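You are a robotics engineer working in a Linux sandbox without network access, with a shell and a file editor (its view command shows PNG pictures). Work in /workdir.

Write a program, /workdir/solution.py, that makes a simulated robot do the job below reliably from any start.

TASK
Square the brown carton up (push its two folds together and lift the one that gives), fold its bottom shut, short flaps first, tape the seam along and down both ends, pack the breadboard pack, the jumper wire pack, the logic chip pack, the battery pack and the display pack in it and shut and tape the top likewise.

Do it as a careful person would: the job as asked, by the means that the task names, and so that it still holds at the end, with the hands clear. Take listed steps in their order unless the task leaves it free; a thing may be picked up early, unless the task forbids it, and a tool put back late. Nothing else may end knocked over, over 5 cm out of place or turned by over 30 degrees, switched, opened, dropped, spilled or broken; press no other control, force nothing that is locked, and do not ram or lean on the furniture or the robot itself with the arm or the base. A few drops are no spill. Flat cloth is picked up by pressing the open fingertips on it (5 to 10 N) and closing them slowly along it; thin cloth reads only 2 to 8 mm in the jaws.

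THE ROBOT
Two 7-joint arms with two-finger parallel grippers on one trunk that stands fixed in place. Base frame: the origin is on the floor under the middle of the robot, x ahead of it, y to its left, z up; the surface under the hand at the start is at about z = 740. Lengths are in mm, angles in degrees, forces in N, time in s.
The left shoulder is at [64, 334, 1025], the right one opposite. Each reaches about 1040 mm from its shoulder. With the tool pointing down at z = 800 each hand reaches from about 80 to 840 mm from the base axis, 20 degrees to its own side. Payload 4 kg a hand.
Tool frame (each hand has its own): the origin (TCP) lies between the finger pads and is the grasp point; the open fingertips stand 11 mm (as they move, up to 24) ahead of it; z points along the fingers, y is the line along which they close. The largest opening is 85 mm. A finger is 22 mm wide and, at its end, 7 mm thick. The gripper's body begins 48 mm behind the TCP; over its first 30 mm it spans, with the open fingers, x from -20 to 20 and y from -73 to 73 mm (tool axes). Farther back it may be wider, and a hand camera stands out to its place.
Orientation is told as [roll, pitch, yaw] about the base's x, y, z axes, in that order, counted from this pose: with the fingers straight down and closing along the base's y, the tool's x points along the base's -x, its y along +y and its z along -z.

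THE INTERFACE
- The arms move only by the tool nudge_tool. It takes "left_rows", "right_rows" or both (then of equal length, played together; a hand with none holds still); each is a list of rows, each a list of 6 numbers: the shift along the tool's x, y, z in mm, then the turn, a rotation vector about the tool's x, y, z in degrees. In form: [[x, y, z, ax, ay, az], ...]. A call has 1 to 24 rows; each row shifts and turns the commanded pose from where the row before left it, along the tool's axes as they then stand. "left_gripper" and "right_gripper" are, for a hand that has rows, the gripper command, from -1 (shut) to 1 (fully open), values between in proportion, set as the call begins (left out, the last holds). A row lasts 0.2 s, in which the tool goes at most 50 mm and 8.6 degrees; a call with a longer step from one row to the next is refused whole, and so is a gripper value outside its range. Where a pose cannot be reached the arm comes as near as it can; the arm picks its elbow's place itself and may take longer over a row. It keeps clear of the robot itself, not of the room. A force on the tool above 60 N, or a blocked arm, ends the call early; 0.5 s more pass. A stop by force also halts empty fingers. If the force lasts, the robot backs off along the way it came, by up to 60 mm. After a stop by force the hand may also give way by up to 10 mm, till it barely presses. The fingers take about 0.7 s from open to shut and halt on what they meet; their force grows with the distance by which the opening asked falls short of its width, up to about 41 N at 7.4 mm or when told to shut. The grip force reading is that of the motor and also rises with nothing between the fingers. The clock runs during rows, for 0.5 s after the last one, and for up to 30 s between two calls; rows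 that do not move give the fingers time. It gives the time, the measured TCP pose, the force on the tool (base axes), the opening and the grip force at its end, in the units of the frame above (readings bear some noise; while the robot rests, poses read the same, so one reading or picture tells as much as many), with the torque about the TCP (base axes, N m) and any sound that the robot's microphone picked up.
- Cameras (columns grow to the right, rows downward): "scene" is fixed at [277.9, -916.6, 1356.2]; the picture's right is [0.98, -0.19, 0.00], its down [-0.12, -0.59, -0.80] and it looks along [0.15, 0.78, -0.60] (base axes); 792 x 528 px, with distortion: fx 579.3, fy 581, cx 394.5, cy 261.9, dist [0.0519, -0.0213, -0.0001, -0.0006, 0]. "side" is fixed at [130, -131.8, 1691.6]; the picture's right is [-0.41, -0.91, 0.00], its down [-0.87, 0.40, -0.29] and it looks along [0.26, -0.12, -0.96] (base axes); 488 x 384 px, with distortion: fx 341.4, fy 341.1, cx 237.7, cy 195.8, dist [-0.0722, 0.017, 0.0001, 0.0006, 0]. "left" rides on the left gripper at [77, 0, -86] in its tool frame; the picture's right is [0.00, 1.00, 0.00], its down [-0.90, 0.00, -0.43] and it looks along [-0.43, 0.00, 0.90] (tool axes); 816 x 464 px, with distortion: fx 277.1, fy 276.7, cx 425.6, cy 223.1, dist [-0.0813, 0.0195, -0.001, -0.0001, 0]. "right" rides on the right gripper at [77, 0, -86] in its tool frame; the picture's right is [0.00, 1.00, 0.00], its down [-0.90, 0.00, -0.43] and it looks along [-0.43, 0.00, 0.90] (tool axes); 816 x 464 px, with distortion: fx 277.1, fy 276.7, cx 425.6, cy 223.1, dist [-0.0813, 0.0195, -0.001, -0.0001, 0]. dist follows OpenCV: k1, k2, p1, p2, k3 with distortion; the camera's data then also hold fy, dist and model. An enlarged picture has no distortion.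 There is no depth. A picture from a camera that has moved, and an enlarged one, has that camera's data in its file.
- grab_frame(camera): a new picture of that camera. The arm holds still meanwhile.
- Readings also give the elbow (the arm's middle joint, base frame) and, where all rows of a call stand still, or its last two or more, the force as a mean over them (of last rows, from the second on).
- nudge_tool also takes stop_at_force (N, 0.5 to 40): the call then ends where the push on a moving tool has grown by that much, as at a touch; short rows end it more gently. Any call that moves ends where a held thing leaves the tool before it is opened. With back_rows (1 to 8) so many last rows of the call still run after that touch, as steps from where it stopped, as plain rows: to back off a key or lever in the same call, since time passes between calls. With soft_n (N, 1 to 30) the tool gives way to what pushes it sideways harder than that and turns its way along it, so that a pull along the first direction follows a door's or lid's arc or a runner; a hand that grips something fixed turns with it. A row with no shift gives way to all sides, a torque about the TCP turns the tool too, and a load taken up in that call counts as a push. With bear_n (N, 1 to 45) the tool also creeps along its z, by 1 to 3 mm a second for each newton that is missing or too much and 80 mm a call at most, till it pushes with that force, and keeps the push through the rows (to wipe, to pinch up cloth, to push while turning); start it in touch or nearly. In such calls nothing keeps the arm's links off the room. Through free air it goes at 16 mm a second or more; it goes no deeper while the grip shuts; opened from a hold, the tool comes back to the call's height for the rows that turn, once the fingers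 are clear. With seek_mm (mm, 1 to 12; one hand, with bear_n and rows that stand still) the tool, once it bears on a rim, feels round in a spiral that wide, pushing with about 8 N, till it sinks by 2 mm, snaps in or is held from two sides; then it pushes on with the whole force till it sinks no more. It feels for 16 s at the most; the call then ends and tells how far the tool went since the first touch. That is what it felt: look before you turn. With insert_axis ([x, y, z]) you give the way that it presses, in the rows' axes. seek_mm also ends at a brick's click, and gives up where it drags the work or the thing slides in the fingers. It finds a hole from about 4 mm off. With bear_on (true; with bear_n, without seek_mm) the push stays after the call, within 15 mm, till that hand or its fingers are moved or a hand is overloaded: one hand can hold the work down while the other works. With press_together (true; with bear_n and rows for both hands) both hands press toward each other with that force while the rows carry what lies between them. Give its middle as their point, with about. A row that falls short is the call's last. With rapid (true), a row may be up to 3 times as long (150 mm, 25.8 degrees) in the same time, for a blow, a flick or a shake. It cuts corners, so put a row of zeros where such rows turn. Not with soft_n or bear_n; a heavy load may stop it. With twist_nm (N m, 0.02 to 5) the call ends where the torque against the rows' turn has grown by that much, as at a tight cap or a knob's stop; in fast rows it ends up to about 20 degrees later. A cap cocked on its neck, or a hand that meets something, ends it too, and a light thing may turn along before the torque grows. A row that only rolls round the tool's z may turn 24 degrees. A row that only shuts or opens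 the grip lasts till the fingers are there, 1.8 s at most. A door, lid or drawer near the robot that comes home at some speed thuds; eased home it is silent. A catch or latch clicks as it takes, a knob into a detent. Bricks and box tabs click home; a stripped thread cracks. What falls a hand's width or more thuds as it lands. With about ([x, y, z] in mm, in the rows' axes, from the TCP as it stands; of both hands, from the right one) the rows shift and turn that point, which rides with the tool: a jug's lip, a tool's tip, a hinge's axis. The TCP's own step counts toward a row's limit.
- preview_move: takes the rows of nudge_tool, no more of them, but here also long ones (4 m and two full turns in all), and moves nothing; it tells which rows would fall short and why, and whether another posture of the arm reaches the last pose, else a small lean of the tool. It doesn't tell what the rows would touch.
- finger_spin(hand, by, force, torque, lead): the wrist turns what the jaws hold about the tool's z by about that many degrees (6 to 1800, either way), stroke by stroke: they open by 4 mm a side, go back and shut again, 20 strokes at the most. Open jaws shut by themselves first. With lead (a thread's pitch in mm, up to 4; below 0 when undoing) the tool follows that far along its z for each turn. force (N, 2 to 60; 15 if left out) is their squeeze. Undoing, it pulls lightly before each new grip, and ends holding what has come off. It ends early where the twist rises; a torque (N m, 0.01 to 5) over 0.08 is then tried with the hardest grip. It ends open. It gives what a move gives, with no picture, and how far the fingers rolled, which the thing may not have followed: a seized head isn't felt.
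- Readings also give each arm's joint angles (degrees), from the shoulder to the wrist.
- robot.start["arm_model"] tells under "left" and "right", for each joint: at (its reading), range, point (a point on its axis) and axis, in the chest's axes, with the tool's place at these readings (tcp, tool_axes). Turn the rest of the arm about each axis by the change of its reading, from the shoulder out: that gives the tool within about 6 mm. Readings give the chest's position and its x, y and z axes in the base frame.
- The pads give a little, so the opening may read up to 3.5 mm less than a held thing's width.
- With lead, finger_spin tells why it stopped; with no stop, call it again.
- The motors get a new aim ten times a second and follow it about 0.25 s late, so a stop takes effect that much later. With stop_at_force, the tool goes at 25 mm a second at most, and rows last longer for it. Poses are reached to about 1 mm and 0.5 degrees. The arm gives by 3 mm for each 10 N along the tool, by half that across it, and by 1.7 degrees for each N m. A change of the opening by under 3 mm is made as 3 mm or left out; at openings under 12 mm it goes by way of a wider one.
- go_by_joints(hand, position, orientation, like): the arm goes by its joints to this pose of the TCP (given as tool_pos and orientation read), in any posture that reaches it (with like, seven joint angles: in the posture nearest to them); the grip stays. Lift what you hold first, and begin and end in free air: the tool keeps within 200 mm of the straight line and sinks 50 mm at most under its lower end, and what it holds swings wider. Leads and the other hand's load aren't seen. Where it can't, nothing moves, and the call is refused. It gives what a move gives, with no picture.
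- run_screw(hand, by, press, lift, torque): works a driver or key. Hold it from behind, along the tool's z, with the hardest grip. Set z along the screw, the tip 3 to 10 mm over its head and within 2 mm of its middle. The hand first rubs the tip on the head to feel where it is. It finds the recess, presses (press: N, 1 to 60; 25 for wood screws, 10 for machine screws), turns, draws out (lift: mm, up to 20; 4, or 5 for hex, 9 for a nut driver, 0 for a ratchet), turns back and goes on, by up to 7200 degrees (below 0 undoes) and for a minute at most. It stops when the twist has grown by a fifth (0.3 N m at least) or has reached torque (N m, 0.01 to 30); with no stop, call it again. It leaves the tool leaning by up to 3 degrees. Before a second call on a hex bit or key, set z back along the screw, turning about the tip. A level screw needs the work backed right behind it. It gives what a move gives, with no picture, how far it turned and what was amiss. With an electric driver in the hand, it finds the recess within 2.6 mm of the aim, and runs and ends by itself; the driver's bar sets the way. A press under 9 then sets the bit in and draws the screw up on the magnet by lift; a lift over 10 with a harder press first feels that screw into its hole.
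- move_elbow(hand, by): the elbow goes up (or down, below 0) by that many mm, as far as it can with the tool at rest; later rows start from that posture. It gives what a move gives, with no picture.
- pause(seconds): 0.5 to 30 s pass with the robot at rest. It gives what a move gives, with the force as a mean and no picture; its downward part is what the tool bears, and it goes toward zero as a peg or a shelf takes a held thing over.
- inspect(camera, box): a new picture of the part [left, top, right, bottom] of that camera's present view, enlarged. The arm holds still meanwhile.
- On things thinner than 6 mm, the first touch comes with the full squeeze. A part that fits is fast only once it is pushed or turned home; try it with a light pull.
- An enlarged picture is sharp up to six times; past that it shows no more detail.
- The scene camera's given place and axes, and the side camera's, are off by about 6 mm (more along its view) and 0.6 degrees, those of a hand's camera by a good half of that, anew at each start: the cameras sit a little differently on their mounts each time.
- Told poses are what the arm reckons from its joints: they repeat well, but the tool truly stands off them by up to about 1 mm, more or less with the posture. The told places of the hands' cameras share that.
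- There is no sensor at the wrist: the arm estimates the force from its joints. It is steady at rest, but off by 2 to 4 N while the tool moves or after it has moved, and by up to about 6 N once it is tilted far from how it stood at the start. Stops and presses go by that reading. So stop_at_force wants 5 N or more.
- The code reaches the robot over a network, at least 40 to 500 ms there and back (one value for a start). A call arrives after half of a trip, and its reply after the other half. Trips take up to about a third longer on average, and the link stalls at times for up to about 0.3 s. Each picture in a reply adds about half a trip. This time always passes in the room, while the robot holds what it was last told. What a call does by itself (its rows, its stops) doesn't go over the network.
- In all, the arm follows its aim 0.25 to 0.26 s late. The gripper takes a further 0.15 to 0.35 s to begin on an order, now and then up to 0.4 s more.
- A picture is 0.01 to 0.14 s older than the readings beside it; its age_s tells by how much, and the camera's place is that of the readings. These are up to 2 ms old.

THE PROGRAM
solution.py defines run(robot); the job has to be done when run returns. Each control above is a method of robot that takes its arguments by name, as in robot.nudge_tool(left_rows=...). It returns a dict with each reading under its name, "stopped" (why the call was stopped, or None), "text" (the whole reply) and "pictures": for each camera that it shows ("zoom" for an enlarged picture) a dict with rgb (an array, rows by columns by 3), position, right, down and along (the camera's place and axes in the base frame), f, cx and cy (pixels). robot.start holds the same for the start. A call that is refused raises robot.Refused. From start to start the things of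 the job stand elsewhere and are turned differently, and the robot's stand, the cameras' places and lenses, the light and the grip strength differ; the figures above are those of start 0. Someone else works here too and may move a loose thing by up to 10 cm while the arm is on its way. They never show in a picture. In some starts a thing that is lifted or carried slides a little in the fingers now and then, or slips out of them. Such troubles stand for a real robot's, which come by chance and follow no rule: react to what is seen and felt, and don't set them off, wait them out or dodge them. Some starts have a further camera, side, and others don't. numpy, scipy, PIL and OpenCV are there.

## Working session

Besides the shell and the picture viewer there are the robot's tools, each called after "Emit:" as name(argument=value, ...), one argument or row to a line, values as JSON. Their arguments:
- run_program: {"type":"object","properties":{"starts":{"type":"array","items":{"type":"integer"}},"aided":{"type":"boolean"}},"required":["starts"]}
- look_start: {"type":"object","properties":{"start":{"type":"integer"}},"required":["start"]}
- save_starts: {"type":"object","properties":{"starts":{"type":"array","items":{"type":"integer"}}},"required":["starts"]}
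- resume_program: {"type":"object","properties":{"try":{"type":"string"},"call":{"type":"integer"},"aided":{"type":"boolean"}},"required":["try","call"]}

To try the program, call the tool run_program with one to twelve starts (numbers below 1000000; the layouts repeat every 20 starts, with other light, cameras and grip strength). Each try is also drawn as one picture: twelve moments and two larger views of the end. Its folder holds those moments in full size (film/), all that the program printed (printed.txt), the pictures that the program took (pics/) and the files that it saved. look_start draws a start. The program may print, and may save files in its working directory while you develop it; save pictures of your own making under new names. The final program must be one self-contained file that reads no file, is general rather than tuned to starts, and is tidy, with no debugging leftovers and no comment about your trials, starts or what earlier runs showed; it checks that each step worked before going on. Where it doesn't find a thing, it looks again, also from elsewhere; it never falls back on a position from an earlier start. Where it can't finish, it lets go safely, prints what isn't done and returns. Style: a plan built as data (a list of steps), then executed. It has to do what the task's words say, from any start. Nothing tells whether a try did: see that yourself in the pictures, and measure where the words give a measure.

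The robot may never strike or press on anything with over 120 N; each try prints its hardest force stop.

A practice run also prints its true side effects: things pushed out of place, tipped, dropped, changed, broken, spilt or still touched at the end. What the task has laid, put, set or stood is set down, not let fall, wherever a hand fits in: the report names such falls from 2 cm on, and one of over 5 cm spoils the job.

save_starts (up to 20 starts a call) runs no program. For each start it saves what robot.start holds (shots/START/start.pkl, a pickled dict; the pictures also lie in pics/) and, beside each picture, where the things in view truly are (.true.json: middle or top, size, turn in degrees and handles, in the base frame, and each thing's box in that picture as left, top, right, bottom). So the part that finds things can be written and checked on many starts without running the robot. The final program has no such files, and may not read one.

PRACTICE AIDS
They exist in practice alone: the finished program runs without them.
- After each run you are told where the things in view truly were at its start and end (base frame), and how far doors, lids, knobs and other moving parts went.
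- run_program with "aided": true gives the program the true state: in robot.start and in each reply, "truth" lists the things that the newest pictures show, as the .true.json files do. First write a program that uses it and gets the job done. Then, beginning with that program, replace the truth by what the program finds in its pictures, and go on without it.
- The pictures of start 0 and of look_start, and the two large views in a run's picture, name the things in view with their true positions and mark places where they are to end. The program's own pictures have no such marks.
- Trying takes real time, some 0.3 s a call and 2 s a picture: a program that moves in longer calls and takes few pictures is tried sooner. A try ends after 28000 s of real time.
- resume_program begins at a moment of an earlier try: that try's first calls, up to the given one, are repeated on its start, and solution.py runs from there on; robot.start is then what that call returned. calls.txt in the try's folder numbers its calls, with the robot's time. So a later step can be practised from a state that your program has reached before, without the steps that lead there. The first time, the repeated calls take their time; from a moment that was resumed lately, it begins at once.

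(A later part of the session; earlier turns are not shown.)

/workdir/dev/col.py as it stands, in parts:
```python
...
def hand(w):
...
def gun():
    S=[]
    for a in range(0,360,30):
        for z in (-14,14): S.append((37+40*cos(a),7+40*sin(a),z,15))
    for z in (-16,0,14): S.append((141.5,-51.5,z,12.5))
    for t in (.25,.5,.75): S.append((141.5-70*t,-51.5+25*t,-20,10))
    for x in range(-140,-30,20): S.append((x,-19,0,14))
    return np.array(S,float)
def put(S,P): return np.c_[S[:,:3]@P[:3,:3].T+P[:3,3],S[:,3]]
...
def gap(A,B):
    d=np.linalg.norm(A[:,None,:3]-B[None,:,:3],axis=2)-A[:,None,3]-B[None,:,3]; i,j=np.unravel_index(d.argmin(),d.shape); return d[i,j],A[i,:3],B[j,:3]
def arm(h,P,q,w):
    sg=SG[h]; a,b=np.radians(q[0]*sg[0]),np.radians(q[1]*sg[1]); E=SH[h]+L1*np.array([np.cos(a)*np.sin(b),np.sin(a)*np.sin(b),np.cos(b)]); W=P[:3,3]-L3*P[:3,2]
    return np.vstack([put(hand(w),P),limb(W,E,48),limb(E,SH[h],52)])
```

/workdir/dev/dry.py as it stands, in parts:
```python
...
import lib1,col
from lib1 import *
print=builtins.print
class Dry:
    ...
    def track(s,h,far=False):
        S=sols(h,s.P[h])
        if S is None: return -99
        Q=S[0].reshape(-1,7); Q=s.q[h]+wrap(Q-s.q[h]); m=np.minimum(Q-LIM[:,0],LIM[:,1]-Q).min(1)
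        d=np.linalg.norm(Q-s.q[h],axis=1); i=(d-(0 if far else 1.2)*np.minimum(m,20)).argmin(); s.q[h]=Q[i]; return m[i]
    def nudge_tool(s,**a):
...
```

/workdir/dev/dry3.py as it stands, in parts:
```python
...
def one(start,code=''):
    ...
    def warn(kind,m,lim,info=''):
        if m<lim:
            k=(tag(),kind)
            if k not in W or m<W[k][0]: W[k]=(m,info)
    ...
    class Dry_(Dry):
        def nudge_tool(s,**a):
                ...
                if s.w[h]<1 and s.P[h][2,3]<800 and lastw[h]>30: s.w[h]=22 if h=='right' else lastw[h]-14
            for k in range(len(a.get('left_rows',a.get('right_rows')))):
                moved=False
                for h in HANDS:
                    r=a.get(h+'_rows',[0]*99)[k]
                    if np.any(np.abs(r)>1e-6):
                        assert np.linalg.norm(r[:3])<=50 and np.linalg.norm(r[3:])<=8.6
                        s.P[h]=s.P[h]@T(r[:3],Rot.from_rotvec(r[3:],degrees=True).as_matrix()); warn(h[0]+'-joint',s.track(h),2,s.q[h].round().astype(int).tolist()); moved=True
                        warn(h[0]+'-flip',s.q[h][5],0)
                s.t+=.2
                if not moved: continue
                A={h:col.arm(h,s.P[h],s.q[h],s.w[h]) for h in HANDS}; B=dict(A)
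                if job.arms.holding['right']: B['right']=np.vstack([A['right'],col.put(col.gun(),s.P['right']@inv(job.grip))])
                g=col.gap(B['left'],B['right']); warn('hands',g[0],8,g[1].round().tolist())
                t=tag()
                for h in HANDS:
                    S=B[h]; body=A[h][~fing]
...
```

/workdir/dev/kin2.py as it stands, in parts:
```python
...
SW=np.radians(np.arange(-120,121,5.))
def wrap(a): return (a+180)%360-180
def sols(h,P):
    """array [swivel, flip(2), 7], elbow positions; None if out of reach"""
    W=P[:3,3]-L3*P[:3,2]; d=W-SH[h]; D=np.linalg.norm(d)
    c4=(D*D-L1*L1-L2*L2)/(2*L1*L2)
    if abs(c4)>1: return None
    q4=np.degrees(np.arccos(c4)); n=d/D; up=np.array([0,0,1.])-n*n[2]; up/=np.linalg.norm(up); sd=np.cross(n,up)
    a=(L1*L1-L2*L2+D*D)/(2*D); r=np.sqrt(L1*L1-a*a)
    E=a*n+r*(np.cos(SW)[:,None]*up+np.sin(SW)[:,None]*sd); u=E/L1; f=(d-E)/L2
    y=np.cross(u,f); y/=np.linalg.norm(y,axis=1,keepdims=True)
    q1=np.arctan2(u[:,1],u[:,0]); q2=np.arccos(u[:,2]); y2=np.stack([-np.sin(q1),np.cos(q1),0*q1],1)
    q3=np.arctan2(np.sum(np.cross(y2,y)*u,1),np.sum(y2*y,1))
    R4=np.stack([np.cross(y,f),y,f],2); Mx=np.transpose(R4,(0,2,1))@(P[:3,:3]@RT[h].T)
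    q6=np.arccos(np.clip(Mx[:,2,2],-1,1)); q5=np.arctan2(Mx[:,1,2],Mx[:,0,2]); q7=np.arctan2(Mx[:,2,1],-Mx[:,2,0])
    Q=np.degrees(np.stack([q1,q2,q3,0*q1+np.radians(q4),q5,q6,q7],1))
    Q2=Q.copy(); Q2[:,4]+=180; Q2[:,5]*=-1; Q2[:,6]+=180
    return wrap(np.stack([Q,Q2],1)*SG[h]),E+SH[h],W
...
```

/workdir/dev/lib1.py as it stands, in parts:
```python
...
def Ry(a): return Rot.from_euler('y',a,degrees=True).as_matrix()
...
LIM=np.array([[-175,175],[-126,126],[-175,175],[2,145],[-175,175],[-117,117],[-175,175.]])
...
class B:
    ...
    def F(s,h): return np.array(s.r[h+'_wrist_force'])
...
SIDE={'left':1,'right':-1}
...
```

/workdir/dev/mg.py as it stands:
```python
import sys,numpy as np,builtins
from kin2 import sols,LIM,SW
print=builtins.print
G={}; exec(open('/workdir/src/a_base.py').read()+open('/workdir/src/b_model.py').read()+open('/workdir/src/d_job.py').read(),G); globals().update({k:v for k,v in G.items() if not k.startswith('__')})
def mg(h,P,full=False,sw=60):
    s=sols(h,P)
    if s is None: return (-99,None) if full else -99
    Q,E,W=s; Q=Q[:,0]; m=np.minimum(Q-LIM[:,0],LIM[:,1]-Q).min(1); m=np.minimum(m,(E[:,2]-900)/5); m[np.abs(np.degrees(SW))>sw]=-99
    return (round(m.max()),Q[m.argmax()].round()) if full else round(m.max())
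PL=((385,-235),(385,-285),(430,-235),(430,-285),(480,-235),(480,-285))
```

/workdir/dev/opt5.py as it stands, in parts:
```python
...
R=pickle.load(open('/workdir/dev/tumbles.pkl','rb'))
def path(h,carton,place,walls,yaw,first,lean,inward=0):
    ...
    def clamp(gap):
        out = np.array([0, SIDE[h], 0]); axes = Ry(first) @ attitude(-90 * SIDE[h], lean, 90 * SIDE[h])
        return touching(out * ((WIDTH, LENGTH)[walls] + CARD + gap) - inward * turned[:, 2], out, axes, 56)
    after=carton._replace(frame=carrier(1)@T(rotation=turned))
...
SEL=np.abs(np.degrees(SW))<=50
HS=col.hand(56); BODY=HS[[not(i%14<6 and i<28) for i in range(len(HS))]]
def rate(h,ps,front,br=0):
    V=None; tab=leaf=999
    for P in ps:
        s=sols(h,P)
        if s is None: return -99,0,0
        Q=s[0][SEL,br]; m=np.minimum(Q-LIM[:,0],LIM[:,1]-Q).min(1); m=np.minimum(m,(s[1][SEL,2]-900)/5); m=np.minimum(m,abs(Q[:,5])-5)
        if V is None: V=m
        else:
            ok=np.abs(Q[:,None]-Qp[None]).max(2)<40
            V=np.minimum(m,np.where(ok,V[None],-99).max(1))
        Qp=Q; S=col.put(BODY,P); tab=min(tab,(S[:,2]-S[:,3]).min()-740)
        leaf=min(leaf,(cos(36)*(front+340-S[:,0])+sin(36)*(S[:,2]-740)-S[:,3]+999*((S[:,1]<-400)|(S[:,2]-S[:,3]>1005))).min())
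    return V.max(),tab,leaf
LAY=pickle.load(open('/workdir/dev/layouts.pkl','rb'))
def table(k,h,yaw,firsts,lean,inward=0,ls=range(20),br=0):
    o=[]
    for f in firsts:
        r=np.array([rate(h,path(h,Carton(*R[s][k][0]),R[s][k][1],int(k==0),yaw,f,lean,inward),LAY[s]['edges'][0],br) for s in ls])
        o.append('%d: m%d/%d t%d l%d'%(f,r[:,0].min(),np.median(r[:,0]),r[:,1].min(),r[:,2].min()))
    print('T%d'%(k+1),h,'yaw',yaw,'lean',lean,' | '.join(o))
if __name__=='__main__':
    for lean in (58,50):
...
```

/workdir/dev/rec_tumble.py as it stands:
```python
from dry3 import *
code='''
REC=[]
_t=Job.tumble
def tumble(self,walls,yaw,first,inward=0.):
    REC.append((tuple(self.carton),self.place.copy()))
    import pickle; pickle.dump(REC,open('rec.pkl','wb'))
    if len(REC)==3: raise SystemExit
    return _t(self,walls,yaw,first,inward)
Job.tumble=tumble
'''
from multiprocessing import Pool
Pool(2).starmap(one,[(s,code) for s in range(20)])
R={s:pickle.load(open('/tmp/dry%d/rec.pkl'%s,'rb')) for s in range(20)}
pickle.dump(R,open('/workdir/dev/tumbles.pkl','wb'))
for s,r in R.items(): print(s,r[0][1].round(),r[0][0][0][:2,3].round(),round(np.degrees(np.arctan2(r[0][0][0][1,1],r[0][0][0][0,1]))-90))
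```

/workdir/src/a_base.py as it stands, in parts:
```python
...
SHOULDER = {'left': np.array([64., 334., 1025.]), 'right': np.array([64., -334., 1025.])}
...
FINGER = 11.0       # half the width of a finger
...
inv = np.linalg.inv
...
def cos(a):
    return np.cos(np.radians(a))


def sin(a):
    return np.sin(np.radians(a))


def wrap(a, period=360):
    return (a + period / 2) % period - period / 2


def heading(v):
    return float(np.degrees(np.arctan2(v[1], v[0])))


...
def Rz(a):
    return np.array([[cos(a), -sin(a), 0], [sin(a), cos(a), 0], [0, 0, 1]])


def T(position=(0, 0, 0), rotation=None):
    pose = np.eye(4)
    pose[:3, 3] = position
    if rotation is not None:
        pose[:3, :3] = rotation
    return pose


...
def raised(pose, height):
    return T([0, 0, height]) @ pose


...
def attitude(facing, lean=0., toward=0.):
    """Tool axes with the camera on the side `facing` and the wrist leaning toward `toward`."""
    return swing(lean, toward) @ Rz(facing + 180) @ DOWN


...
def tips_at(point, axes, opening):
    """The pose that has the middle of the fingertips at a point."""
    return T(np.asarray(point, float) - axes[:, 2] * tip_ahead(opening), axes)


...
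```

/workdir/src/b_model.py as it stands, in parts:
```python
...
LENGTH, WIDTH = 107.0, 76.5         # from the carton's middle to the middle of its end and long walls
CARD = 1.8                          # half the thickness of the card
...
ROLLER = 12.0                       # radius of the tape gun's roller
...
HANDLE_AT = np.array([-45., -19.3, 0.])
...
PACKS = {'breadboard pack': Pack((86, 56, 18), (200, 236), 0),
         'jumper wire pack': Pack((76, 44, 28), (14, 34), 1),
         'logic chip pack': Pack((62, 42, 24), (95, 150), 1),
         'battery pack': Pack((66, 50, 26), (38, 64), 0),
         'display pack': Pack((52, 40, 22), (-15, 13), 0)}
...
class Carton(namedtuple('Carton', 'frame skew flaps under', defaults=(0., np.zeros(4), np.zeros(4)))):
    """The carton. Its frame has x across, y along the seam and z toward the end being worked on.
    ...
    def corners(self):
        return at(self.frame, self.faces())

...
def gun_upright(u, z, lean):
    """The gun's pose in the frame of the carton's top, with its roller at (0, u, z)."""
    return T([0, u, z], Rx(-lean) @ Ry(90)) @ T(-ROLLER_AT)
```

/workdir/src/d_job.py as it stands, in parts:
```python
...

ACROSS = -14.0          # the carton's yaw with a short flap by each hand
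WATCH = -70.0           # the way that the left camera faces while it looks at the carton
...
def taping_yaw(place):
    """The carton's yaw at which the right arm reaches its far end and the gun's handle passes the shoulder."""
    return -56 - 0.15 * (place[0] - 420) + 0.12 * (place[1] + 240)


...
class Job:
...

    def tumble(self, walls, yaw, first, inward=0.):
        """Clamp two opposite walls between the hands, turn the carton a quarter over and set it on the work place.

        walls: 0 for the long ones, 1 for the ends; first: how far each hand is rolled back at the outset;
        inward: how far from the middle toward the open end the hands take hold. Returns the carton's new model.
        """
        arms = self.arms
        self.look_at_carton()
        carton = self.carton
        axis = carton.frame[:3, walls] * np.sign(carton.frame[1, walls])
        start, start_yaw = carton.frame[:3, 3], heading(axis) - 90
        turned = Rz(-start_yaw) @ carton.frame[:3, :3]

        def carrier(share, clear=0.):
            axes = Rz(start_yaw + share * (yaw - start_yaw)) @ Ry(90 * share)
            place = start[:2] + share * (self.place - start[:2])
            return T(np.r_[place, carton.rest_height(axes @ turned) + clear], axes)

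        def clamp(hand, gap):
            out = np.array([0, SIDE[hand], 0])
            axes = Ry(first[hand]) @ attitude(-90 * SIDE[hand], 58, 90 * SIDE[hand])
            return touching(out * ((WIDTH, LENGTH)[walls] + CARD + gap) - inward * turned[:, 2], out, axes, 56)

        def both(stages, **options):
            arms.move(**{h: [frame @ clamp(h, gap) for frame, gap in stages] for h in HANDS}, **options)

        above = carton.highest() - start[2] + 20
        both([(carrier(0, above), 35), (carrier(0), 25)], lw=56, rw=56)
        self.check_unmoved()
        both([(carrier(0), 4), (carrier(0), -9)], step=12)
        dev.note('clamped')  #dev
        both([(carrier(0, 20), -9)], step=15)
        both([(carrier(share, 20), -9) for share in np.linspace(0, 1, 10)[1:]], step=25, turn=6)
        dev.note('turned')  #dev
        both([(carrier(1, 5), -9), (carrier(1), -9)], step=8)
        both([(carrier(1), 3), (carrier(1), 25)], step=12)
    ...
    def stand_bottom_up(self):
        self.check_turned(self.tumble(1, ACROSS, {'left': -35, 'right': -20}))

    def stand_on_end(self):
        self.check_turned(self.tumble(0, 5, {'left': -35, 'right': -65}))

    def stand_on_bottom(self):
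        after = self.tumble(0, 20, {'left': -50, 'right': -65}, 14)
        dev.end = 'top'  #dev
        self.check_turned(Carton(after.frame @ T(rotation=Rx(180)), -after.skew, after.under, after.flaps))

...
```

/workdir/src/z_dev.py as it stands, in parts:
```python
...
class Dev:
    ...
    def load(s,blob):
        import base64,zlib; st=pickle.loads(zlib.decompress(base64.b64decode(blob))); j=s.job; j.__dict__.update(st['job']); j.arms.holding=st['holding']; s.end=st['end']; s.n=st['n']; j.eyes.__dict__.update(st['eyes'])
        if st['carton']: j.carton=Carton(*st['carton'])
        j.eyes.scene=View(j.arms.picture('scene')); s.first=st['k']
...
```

```bash
cd /workdir && python3 - <<'E'
import re
s=open('src/d_job.py').read()
s=s.replace("self.tumble(1, ACROSS, {'left': -35, 'right': -20})","self.tumble(1, -10, {'left': -15, 'right': -30})")
s=s.replace("self.tumble(0, 5, {'left': -35, 'right': -65})","self.tumble(0, -7, {'left': -30, 'right': -35})")
open('src/d_job.py','w').write(s)
s=open('dev/opt5.py').read()
s=s.replace("Q=s[0][SEL,br]; m=np.minimum(Q-LIM[:,0],LIM[:,1]-Q).min(1); m=np.minimum(m,(s[1][SEL,2]-900)/5); m=np.minimum(m,abs(Q[:,5])-5)",
"""Q=s[0][SEL]; m=np.minimum(Q-LIM[:,0],LIM[:,1]-Q).min(2); m=np.minimum(m,(s[1][SEL,2:]-900)/5)
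        if V is None and br is not None: m[:,1-br]=-99
        m=m.ravel(); Q=Q.reshape(-1,7)""")
open('dev/opt5.py','w').write(s)
E
./py dev/rec_tumble.py >/dev/null; cat > dev/opt6.py <<'E'
from opt5 import *
ls=(0,1,3,4,8,11,13)
for lean in (58,52):
  table(1,'left',-7,(-60,-45,-30,-15),lean,ls=ls); table(1,'left',-7,(-60,-45,-30,-15),lean,ls=ls,br=1); table(1,'right',-7,(-40,-35,-30,-25),lean,ls=ls)
  for yaw in (-10,0,10):
    table(2,'left',yaw,(-60,-45,-35,-25,-15),lean,14,ls=ls); table(2,'left',yaw,(-60,-45,-35,-25,-15),lean,14,ls=ls,br=1); table(2,'right',yaw,(-65,-55,-45,-35),lean,14,ls=ls)
E
./py dev/opt6.py
```

```text
T2 left yaw -7 lean 58 -60: m-99/-99 t73 l122 | -45: m-99/-99 t73 l98 | -30: m-99/-99 t61 l57 | -15: m-2/3 t47 l20
T2 left yaw -7 lean 58 -60: m8/9 t73 l122 | -45: m8/10 t73 l98 | -30: m9/9 t61 l57 | -15: m7/9 t47 l20
T2 right yaw -7 lean 58 -40: m9/9 t71 l108 | -35: m14/15 t66 l107 | -30: m14/19 t61 l106 | -25: m12/17 t56 l105
T3 left yaw -10 lean 58 -60: m-99/-99 t35 l87 | -45: m-99/-99 t26 l55 | -35: m-99/-99 t19 l27 | -25: m0/2 t9 l1 | -15: m11/13 t0 l-22
T3 left yaw -10 lean 58 -60: m4/8 t35 l87 | -45: m9/14 t26 l55 | -35: m13/17 t19 l27 | -25: m16/21 t9 l1 | -15: m21/25 t0 l-22
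T3 right yaw -10 lean 58 -65: m-99/-99 t39 l144 | -55: m-99/-99 t32 l138 | -45: m-99/-99 t26 l132 | -35: m6/7 t19 l128
T3 left yaw 0 lean 58 -60: m-99/-99 t35 l113 | -45: m-99/-99 t26 l103 | -35: m-99/-99 t19 l80 | -25: m0/2 t9 l54 | -15: m11/13 t0 l30
T3 left yaw 0 lean 58 -60: m4/8 t35 l113 | -45: m9/14 t26 l103 | -35: m13/17 t19 l80 | -25: m16/21 t9 l54 | -15: m21/26 t0 l30
T3 right yaw 0 lean 58 -65: m-99/-99 t39 l120 | -55: m-99/-99 t32 l111 | -45: m-99/-99 t26 l103 | -35: m6/7 t19 l98
T3 left yaw 10 lean 58 -60: m-99/-99 t35 l137 | -45: m-99/-99 t26 l126 | -35: m-99/-99 t19 l118 | -25: m0/2 t9 l98 | -15: m11/13 t0 l82
T3 left yaw 10 lean 58 -60: m4/8 t35 l137 | -45: m9/14 t26 l126 | -35: m13/17 t19 l118 | -25: m16/21 t9 l98 | -15: m21/26 t0 l82
T3 right yaw 10 lean 58 -65: m-99/-99 t39 l94 | -55: m-99/-99 t32 l86 | -45: m-99/-99 t26 l79 | -35: m-2/5 t19 l73
T2 left yaw -7 lean 52 -60: m12/13 t77 l124 | -45: m12/14 t77 l95 | -30: m13/14 t65 l47 | -15: m12/13 t50 l4
T2 left yaw -7 lean 52 -60: m12/13 t77 l124 | -45: m12/14 t77 l95 | -30: m13/14 t65 l47 | -15: m12/13 t50 l4
T2 right yaw -7 lean 52 -40: m9/10 t74 l124 | -35: m13/16 t71 l119 | -30: m10/15 t65 l118 | -25: m8/13 t60 l117
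T3 left yaw -10 lean 52 -60: m-99/-99 t39 l89 | -45: m-99/-99 t30 l53 | -35: m-4/-2 t24 l21 | -25: m4/6 t13 l-9 | -15: m14/25 t3 l-37
T3 left yaw -10 lean 52 -60: m2/7 t39 l89 | -45: m7/12 t30 l53 | -35: m11/16 t24 l21 | -25: m16/21 t13 l-9 | -15: m14/25 t3 l-37
T3 right yaw -10 lean 52 -65: m-99/-99 t43 l143 | -55: m-99/-99 t36 l133 | -45: m-99/-99 t30 l124 | -35: m6/8 t24 l117
T3 left yaw 0 lean 52 -60: m-99/-99 t39 l114 | -45: m-99/-99 t30 l102 | -35: m-4/-2 t24 l70 | -25: m4/6 t13 l40 | -15: m21/25 t3 l12
T3 left yaw 0 lean 52 -60: m2/7 t39 l114 | -45: m7/12 t30 l102 | -35: m11/16 t24 l70 | -25: m16/21 t13 l40 | -15: m21/26 t3 l12
T3 right yaw 0 lean 52 -65: m-99/-99 t43 l118 | -55: m-99/-99 t36 l110 | -45: m-99/-99 t30 l102 | -35: m6/8 t24 l95
T3 left yaw 10 lean 52 -60: m-99/-99 t39 l138 | -45: m-99/-99 t30 l124 | -35: m-99/-4 t24 l112 | -25: m4/6 t13 l90 | -15: m21/25 t3 l62
T3 left yaw 10 lean 52 -60: m2/7 t39 l138 | -45: m7/12 t30 l124 | -35: m11/16 t24 l112 | -25: m16/21 t13 l90 | -15: m21/26 t3 l62
T3 right yaw 10 lean 52 -65: m-99/-99 t43 l96 | -55: m-99/-99 t36 l87 | -45: m-99/-99 t30 l78 | -35: m-6/2 t24 l60
```

```bash
cd /workdir && sed -i 's/out, axes, 56)/out, axes, 30)/; s/col.hand(56)/col.hand(30)/' dev/opt5.py && cat > dev/opt6.py <<'E'
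from opt5 import *
ls=(0,1,3,4,8,11,13)
for lean in (56,53):
  table(0,'left',-10,(-20,-15,-10),lean); table(0,'right',-10,(-35,-30,-25),lean)
  table(1,'left',-7,(-25,-20,-15,-10),lean,ls=ls);  table(1,'right',-7,(-35,-30,-25),lean,ls=ls)
  for yaw in (-3,3):
    table(2,'left',yaw,(-25,-20,-15,-10),lean,20,ls=ls);  table(2,'right',yaw,(-35,-30,-25,-20),lean,20,ls=ls)
E
./py dev/opt6.py
```

```text
T1 left yaw -10 lean 56 -20: m5/13 t66 l13 | -15: m6/17 t64 l1 | -10: m8/22 t60 l-10
T1 right yaw -10 lean 56 -35: m10/14 t59 l155 | -30: m8/14 t62 l152 | -25: m7/12 t64 l148
T2 left yaw -7 lean 56 -25: m-99/-3 t61 l38 | -20: m-4/2 t57 l25 | -15: m1/8 t52 l13 | -10: m6/8 t48 l1
T2 right yaw -7 lean 56 -35: m14/15 t72 l117 | -30: m12/17 t66 l110 | -25: m10/15 t61 l109
T3 left yaw -3 lean 56 -25: m0/3 t20 l35 | -20: m6/13 t16 l22 | -15: m17/19 t11 l10 | -10: m19/22 t7 l-1
T3 right yaw -3 lean 56 -35: m7/8 t31 l110 | -30: m9/11 t25 l108 | -25: m7/12 t20 l105 | -20: m4/10 t16 l95
T3 left yaw 3 lean 56 -25: m0/3 t20 l67 | -20: m6/13 t16 l54 | -15: m17/19 t11 l41 | -10: m19/22 t7 l30
T3 right yaw 3 lean 56 -35: m4/7 t31 l97 | -30: m1/8 t25 l94 | -25: m0/6 t20 l92 | -20: m-3/3 t16 l82
T1 left yaw -10 lean 53 -20: m6/16 t69 l6 | -15: m8/21 t66 l-6 | -10: m9/23 t61 l-19
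T1 right yaw -10 lean 53 -35: m9/14 t61 l157 | -30: m7/12 t64 l153 | -25: m5/10 t66 l123
T2 left yaw -7 lean 53 -25: m-99/12 t63 l32 | -20: m11/12 t58 l18 | -15: m10/12 t53 l5 | -10: m10/11 t49 l-7
T2 right yaw -7 lean 53 -35: m13/16 t74 l122 | -30: m10/15 t69 l121 | -25: m8/13 t63 l115
T3 left yaw -3 lean 53 -25: m3/5 t22 l28 | -20: m8/15 t17 l14 | -15: m20/24 t12 l1 | -10: m22/26 t8 l-11
T3 right yaw -3 lean 53 -35: m7/8 t33 l108 | -30: m7/8 t28 l106 | -25: m4/10 t22 l103 | -20: m2/8 t17 l93
T3 left yaw 3 lean 53 -25: m3/5 t22 l59 | -20: m8/15 t17 l45 | -15: m20/24 t12 l32 | -10: m22/27 t8 l19
T3 right yaw 3 lean 53 -35: m2/7 t33 l95 | -30: m0/6 t28 l93 | -25: m-3/3 t22 l90 | -20: m-6/1 t17 l80
```

```bash
cd /workdir && python3 - <<'E'
s=open('src/d_job.py').read()
s=s.replace("ACROSS = -14.0 ","ACROSS = -12.0 ")
s=s.replace("def tumble(self, walls, yaw, first, inward=0.):","def tumble(self, walls, yaw, inward=0.):")
s=s.replace("""        walls: 0 for the long ones, 1 for the ends; first: how far each hand is rolled back at the outset;
        inward: how far from the middle toward the open end the hands take hold. Returns the carton's new model.""",
"""        walls: 0 for the long ones, 1 for the ends; inward: how far from the middle toward the open end
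        the hands take hold. Returns the carton's new model.""")
s=s.replace("axes = Ry(first[hand]) @ attitude(-90 * SIDE[hand], 58, 90 * SIDE[hand])","axes = Ry(-18 if hand == 'left' else -33) @ attitude(-90 * SIDE[hand], 55, 90 * SIDE[hand])")
s=s.replace("- inward * turned[:, 2], out, axes, 56)","- inward * turned[:, 2], out, axes, 40)").replace("(carrier(0), 25)], lw=56, rw=56)","(carrier(0), 25)], lw=40, rw=40)")
s=s.replace("self.tumble(1, -10, {'left': -15, 'right': -30})","self.tumble(1, -10)")
s=s.replace("self.tumble(0, -7, {'left': -30, 'right': -35})","self.tumble(0, -7)")
s=s.replace("self.tumble(0, 20, {'left': -50, 'right': -65}, 14)","self.tumble(0, -2, 18)")
open('src/d_job.py','w').write(s)
s=open('dev/kin2.py').read()
s=s.replace("def sols(h,P):","def sols(h,P,SW=SW):")
open('dev/kin2.py','w').write(s)
s=open('dev/dry.py').read()
s=s.replace("S=sols(h,s.P[h])\n","S=sols(h,s.P[h],np.radians(np.arange(-130,131,1.5)))\n")
s=s.replace("i=(d-(0 if far else 1.2)*np.minimum(m,20)).argmin()","i=(d+(0 if far else 1.)*(np.maximum(5-m,0)**2*2+.3*np.maximum(20-m,0))+np.maximum(d-45,0)*20).argmin(); s.jump=d[i]")
open('dev/dry.py','w').write(s)
s=open('dev/dry3.py').read()
s=s.replace("warn(h[0]+'-flip',s.q[h][5],0)","warn(h[0]+'-jump',-s.jump,-40,s.q[h].round().astype(int).tolist())")
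open('dev/dry3.py','w').write(s)
E
./py dev/dry3.py all 2>&1 | cut -c1-170
```

```text
multiprocessing.pool.RemoteTraceback: 
"""
Traceback (most recent call last):
  File "/workdir/dev/dry3.py", line 72, in one
    try: G['run'](rb)
         ~~~~~~~~^^^^
  File "<string>", line 1540, in run
  File "<string>", line 1526, in carry_out
  File "<string>", line 958, in survey
  File "<string>", line 284, in fly
  File "<string>", line 159, in call
  File "/workdir/dev/dry.py", line 51, in go_by_joints
    s.track(hand,True); s.t+=1+np.abs(old-s.q[hand]).max()/30; return s.rep()
    ~~~~~~~^^^^^^^^^^^
  File "/workdir/dev/dry.py", line 25, in track
    S=sols(h,s.P[h],np.radians(np.arange(-130,131,1.5)))
TypeError: sols() takes 2 positional arguments but 3 were given
"""

The above exception was the direct cause of the following exception:

Traceback (most recent call last):
  File "/workdir/dev/dry3.py", line 79, in <module>
    R=Pool(2).starmap(one,[(s,sys.argv[2] if len(sys.argv)>2 else '') for s in starts]); K={}
TypeError: sols() takes 2 positional arguments but 3 were given
```

```bash
cd /workdir && grep -n "def sols" -A3 dev/lib1.py | head; grep -n "import" dev/lib1.py dev/lib0.py | head -12; sed -i 's/^from lib1 import \*$/from lib1 import *\nfrom kin2 import sols/' dev/dry.py; ./py dev/dry3.py all 2>&1 | cut -c1-170
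```

```text
49:def sols(h,P):
50-    """array [swivel, flip(2), 7], elbow positions; None if out of reach"""
51-    W=P[:3,3]-L3*P[:3,2]; d=W-SH[h]; D=np.linalg.norm(d)
52-    c4=(D*D-L1*L1-L2*L2)/(2*L1*L2)
dev/lib1.py:1:import numpy as np, cv2, pickle, json
dev/lib1.py:2:from scipy.spatial.transform import Rotation as Rot
dev/lib1.py:131:                import re
dev/lib0.py:1:import numpy as np, cv2, pickle, json
dev/lib0.py:2:from scipy.spatial.transform import Rotation as Rot
times [668, 641, 674, 645, 686, 694, 652, 693, 680, 689, 685, 668, 675, 666, 652, 679, 683, 666, 669, 659]
look_at_carton:979/1 r-jump | arms.go(right=camera_over(middle, 280) | n=6 10:-111 17:-109 18:-108 7:-100 6:-78 [-102, 6, -95, 122, 6, 43, 4]
look_at_carton:984/16 l-jump | arms.go(left=camera_over(middle - (160 | n=2 7:-53 0:-50 [83, 22, 20, 115, 80, 1, -91]
look_at_carton:984/5 l-jump | arms.go(left=camera_over(middle - (160 | n=5 16:-54 10:-54 5:-43 9:-43 2:-41 [58, 14, -9, 110, 31, 20, -37]
slide_flat:1083 r-jump | arms.move(right=raised(flat @ press, 3 | n=1 7:-67 [-65, 17, -73, 137, 35, 31, -33]
square_carton:1134 l-jump | both(30, 90, step=12, turn=6) | n=1 17:-83 [36, 46, -18, 111, -67, 1, -83]
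tumble:1179/2 l-jump | both([(carrier(0, above), 35), (carrie | n=6 5:-103 9:-81 10:-68 7:-43 4:-41 [19, 24, -34, 114, 82, 1, -55]
tumble:1179/8 l-jump | both([(carrier(0, above), 35), (carrie | n=9 9:-44 3:-43 8:-43 10:-43 14:-43 [34, 38, 8, 121, -108, 52, 175]
tumble:1179/7 l-jump | both([(carrier(0, above), 35), (carrie | n=2 4:-48 9:-47 [102, 27, 41, 115, -70, 1, 66]
tumble:1179/8 l-joint | both([(carrier(0, above), 35), (carrie | n=1 9:-0 [34, 38, 8, 121, -108, 52, 175]
tumble:1184/7 l-jump | both([(carrier(share, 20), -9) for sha | n=5 8:-75 19:-75 3:-62 18:-51 14:-42 [-10, 61, -69, 117, 112, -1, -78]
tumble:1186/8 l-tray | both([(carrier(1, 5), -9), (carrier(1) | n=5 9:-1 7:-1 11:-1 4:-1 0:-1 
tumble:1186/8 l-pack | both([(carrier(1, 5), -9), (carrier(1) | n=2 4:-5 9:4 26
tumble:1187/8 l-tray | both([(carrier(1), 3), (carrier(1), 25 | n=10 9:-1 12:-1 5:-1 1:-1 7:-1 
tumble:1187/8 l-pack | both([(carrier(1), 3), (carrier(1), 25 | n=5 4:-11 9:-11 0:-10 11:-1 5:3 26
tumble:1190/2 r-carton | both([(carrier(1, after.highest() - af | n=17 12:-11 11:-10 9:-7 5:-5 4:-4 
tumble:1190/7 l-carton | both([(carrier(1, after.highest() - af | n=19 17:-2 19:-2 14:-2 3:-2 18:-2 
tumble:1190/7 r-carton | both([(carrier(1, after.highest() - af | n=19 8:-3 17:-3 10:-3 19:-3 16:-3 
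turn_carton:1226 r-carton | arms.move(right=raised(goal @ pinch, 8 | n=20 0:1 1:1 5:1 9:2 13:2 
pack:1327 l-joint | arms.move(left=raised(goal, self.over_ | n=1 11:-99 [22, 74, -45, 11, 38, 112, -22]
take_pack:1350 l-jump | arms.go(left=raised(around(), self.ove | n=1 8:-81 [106, 9, 89, 125, -11, 52, 78]
take_pack:1350 l-joint | arms.go(left=raised(around(), self.ove | n=1 11:-99 [16, 59, -48, 37, 36, 101, -36]
take_pack:1354 l-carton | arms.move(left=raised(before, 55), lw= | n=3 9:-7 7:1 5:2 
take_pack:1354 l-joint | arms.move(left=raised(before, 55), lw= | n=1 11:-99 [16, 59, -48, 37, 36, 101, -36]
take_pack:1361 l-leaflet | if arms.move(left=around(), step=6, st | n=2 2:-14 11:-10 35
take_pack:1368 l-leaflet | arms.move(left=raised(around(), 30), s | n=2 2:-8 11:-4 35
take_pack:1369 l-joint | arms.move(left=raised(around(), self.o | n=1 11:-99 [22, 74, -45, 11, 38, 112, -22]
take_gun:1390 r-jump | arms.go(right=raised(self.gun @ GUN_GR | n=4 2:-73 15:-62 16:-44 8:-41 [-80, 38, -42, 128, -43, 0, 93]
take_gun:1390 r-joint | arms.go(right=raised(self.gun @ GUN_GR | n=3 10:-2 16:-2 8:2 [-95, 52, -77, 147, 119, 45, -92]
take_gun:1398 r-joint | arms.move(right=raised(grip, 35), step | n=3 10:-3 16:-3 8:1 [-93, 58, -74, 148, 125, 51, -95]
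take_gun:1398 r-jump | arms.move(right=raised(grip, 35), step | n=1 14:-40 [-94, 43, -45, 133, -37, 1, 105]
take_gun:1399 r-jump | if arms.move(right=grip, step=6, stop_ | n=6 17:-70 16:-61 14:-49 10:-46 7:-44 [-95, 46, -42, 129, 29, -1, 37]
take_gun:1399 r-joint | if arms.move(right=grip, step=6, stop_ | n=3 10:-4 16:-3 8:0 [-89, 65, -67, 149, 135, 55, -99]
take_gun:1405 r-joint | arms.move(right=raised(grip, 30), step | n=3 10:-4 16:-3 8:0 [-90, 62, -67, 149, 133, 53, -100]
take_gun:1405 r-jump | arms.move(right=raised(grip, 30), step | n=1 17:-94 [-96, 46, -42, 129, 78, 0, -12]
take_gun:1406 r-joint | arms.move(right=raised(grip, lift), st | n=3 10:-3 16:-2 8:1 [-92, 53, -70, 148, 128, 45, -99]
put_gun_down:1415 r-jump | arms.move(right=raised(where @ self.gr | n=8 18:-54 6:-49 8:-49 17:-47 15:-46 [-107, 52, -58, 130, 91, 9, -21]
put_gun_down:1415 r-joint | arms.move(right=raised(where @ self.gr | n=5 10:-6 16:-6 8:-2 15:2 2:2 [-81, 43, -47, 151, -19, -39, 50]
put_gun_down:1418 r-joint | arms.move(right=raised(grip, 15), step | n=5 10:-7 16:-6 8:-2 15:1 2:2 [-80, 51, -45, 152, -18, -47, 53]
put_gun_down:1418 r-jump | arms.move(right=raised(grip, 15), step | n=1 10:-49 [-97, 46, -44, 128, 99, -1, -32]
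put_gun_down:1419 r-joint | arms.move(right=raised(grip, -8), step | n=5 10:-7 16:-6 8:-2 15:1 2:1 [-79, 53, -44, 152, -17, -49, 52]
put_gun_down:1423 r-jump | arms.move(right=[raised(arms.aimed['ri | n=5 2:-106 3:-101 17:-65 15:-59 16:-40 [-84, 37, -46, 129, 83, -1, -33]
put_gun_down:1423 r-joint | arms.move(right=[raised(arms.aimed['ri | n=5 10:-7 16:-6 8:-2 15:1 2:2 [-80, 48, -45, 152, -18, -45, 51]
tape_seam:1456 l-carton | arms.move(right=beside(110)) | n=20 9:-16 11:-16 0:-16 7:-16 4:-16 
tape_seam:1457 hands | roll((end + 10, 30, -5), (end + 12, 5, | n=15 0:-50 3:-29 16:-26 10:-24 18:-24 [215.0, -306.0, 1192.0]
tape_seam:1457 l-carton | roll((end + 10, 30, -5), (end + 12, 5, | n=20 9:-16 11:-16 0:-16 7:-16 4:-16 
tape_seam:1459 hands | roll((end + 8, -TAB, 1), step=25) | n=15 0:-48 3:-42 16:-28 18:-26 10:-26 [215.0, -306.0, 1192.0]
tape_seam:1461 hands | roll((end - 8, -TAB, 1), step=5, wait= | n=15 0:-47 3:-41 16:-27 18:-25 10:-25 [215.0, -306.0, 1192.0]
tape_seam:1463 hands | roll((end - 8, -6, 1), step=8) | n=15 0:-48 3:-37 16:-27 10:-25 18:-25 [215.0, -306.0, 1192.0]
tape_seam:1465 hands | roll((end - 8, 4, 1), (end - 11, 10, 0 | n=15 0:-48 3:-33 16:-28 10:-26 18:-26 [215.0, -306.0, 1192.0]
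tape_seam:1467 hands | roll((35, 6, -5), step=10) | n=14 0:-37 3:-18 16:-18 10:-15 18:-15 [215.0, -306.0, 1192.0]
tape_seam:1470 hands | arms.move(left=straddle(40), step=20) | n=3 3:-24 0:-15 16:6 [218.0, -281.0, 1171.0]
tape_seam:1471 hands | arms.move(left=[T(top[:3, :3] @ [-80,  | n=2 3:-15 0:1 [198.0, -263.0, 1174.0]
tape_seam:1486 l-jump | arms.move(left=[anchor(10), anchor(90, | n=3 5:-46 16:-42 10:-42 [70, 21, 13, 116, 46, -1, -51]
tape_seam:1487 r-jump | arms.move(right=beside(-end)) | n=12 0:-93 18:-84 16:-84 17:-84 10:-84 [-133, 13, -103, 100, -10, 95, -9]
```

```bash
cd /workdir && cat > dev/opt7.py <<'E'
from mg import *
import col,kin2
GR=T(HANDLE_AT,attitude(0,36,180)); end=LENGTH+CARD+ROLLER
def arms(h,P,w,lim=60):
    s=sols(h,P)
    if s is None: return []
    Q=s[0][:,0]; m=np.minimum(Q-LIM[:,0],LIM[:,1]-Q).min(1)
    return [(m[i],col.arm(h,P,Q[i],w),np.degrees(SW[i])) for i in range(len(Q)) if abs(np.degrees(SW[i]))<=lim and m[i]>2]
def rate(pl,facing,lean,u,dyaw=0):
    top=T([*pl,740+121+48],Rz(taping_yaw(pl)+dyaw)); axes=attitude(facing,lean,facing+180)
    L=top@tips_at(np.array([0,u,-12])+FINGER*axes[:,0],axes,85); A=arms('left',L,85)
    if not A: return -99
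    a=min(A,key=lambda x:abs(x[2])); o=[]
    for st in ((end+10,30,-5),(end-8,-45,1),(35,6,-5)):
        P=top@gun_upright(*st)@GR; g=col.put(col.gun(),P@inv(GR))
        o.append(max([col.gap(a[1],np.vstack([b[1],g]))[0] for b in arms('right',P,22)]+[-99]))
    return min(o)
if __name__=='__main__':
    PLS=((385,-235),(385,-282),(420,-235),(468,-239),(430,-282))
    for f,l,u in ((55,25,-55),(45,25,-55),(35,25,-55),(25,25,-50),(35,35,-55),(35,15,-55),(25,35,-50),(35,25,-40)):
        print(f,l,u,[[round(rate(pl,f,l,u,d)) for d in (-5,0,5)] for pl in PLS])
E
./py dev/opt7.py
```

```text
55 25 -55 [[33, 30, 8], [33, 21, -1], [33, 33, 24], [33, 33, 33], [33, 33, 23]]
45 25 -55 [[31, 31, 27], [31, 31, 18], [31, 31, 31], [31, 31, 31], [31, 31, 31]]
35 25 -55 [[26, 26, 26], [26, 26, 26], [26, 26, 26], [26, 26, 26], [26, 26, 26]]
25 25 -50 [[17, 17, 17], [17, 17, 17], [17, 17, 17], [17, 17, 17], [17, 17, 17]]
35 35 -55 [[28, 28, 28], [28, 28, 23], [28, 28, 28], [28, 28, 28], [28, 28, 28]]
35 15 -55 [[21, 21, 21], [21, 21, 21], [21, 21, 21], [21, 21, 21], [21, 21, 21]]
25 35 -50 [[20, 20, 20], [20, 20, 20], [20, 20, 20], [20, 20, 20], [20, 20, 20]]
35 25 -40 [[12, 12, 12], [12, 12, 12], [12, 12, 12], [12, 12, 12], [12, 12, 12]]
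```

```bash
cd /workdir && sed -i 's/+.3\*np.maximum(20-m,0))/)/; s/np.maximum(5-m,0)\*\*2\*2/np.maximum(3-m,0)**2*4/' dev/dry.py && cat > dev/opt8.py <<'E'
from mg import *
import col,pickle
LAY=pickle.load(open('/workdir/dev/layouts.pkl','rb')); R=pickle.load(open('/workdir/dev/tumbles.pkl','rb'))
for s in range(20):
    L=LAY[s]['L']; pl=R[s][0][1]; c=Carton(T([*pl,740+48],Rz(-12)),0,np.zeros(4),np.full(4,90.)).corners()
    u=np.linspace(0,1,12)[:,None,None,None]; v=np.linspace(0,1,6)[:,None,None]
    P=(c[:,0]+u*(c[:,1]-c[:,0])+v*(c[:,3]-c[:,0])).reshape(-1,3); P=np.c_[P,0*P[:,0]]; o=[]
    for n,p in PACKS.items():
        w,h=p.size[1:]; lean=15*p.stack; F=T(L[n]['centre'],Rz(L[n]['yaw']+90)); r=[]
        for t in (0,180):
            G_=F@T(rotation=Rz(t))@tips_at([0,0,7-h/2],attitude(0,lean,0),w); S=col.put(col.hand(w+14),G_)
            d=wrap(heading(G_[:3,0])-heading(G_[:3,3]-SHOULDER['left']))
            leaf=(cos(36)*(LAY[s]['edges'][0]+340-S[:,0])+sin(36)*(S[:,2]-740)-S[:,3]+999*(S[:,2]-S[:,3]>1005)).min()
            r.append((abs(d),min(col.gap(S,P)[0],col.gap(S+[0,0,55,0],P)[0]),leaf,mg('left',raised(G_,55))))
        r.sort()
        if min(r[0][1:3])<25 or r[0][3]<15: o.append('%s %s %s'%(n[:4],F[:2,3].round(),np.round(r).astype(int).tolist()))
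    if o: print(s,pl,*o)
E
./py dev/opt8.py
```

```text
2 [ 420. -235.] jump [577. 180.] [[21, 267, -14, 40], [158, 251, 36, 43]]
3 [ 385. -235.] jump [482. 117.] [[32, 191, 21, 52], [147, 176, 71, 32]]
4 [ 385.  -282.1] brea [521.  94.] [[54, 187, 13, 56], [126, 230, 13, 56]] logi [538. -20.] [[45, 56, 3, 37], [134, 154, 4, 60]] disp [464. -99.] [[35, -13, 64, 58], [145, 30, 64, 52]]
5 [ 416. -235.] brea [366.  11.] [[41, 19, 177, 40], [139, 68, 177, 40]] jump [451.   5.] [[47, 2, 112, 51], [132, 107, 112, 42]]
7 [ 385.  -282.4] logi [446. -30.] [[56, 16, 82, 51], [123, 126, 80, 49]] disp [351. -84.] [[44, -20, 159, 53], [136, 22, 159, 53]]
8 [ 385. -235.] jump [334. 317.] [[78, 405, 164, 14], [99, 299, 166, 8]] batt [311. 217.] [[79, 231, 182, 10], [101, 274, 182, 10]]
9 [ 416.  -238.9] brea [459. -24.] [[55, 5, 102, 59], [125, 53, 102, 59]] jump [542. -44.] [[58, -19, 39, 39], [121, 83, 38, 67]] disp [562. 149.] [[77, 195, 24, 60], [103, 243, 24, 60]]
10 [ 385. -235.] jump [468.  16.] [[60, 19, 64, 55], [119, 129, 62, 47]]
11 [ 468.  -238.6] jump [621.  38.] [[19, 128, -10, 17], [161, 121, 38, 58]]
13 [ 420. -235.] jump [544. 110.] [[20, 185, 12, 41], [160, 180, 63, 41]]
14 [ 385. -235.] brea [307. 185.] [[38, 226, 203, 12], [142, 226, 213, 12]]
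16 [ 385. -235.] jump [526.  26.] [[57, 44, 16, 47], [122, 150, 15, 55]] batt [525. 129.] [[67, 172, 15, 53], [113, 219, 15, 53]] disp [528. 220.] [[77, 262, 16, 48], [103, 308, 16, 48]]
17 [ 385. -235.] jump [499. 118.] [[19, 190, 10, 48], [160, 186, 60, 33]]
19 [ 385. -235.] disp [357.   4.] [[41, 15, 151, 40], [139, 62, 151, 40]]
```

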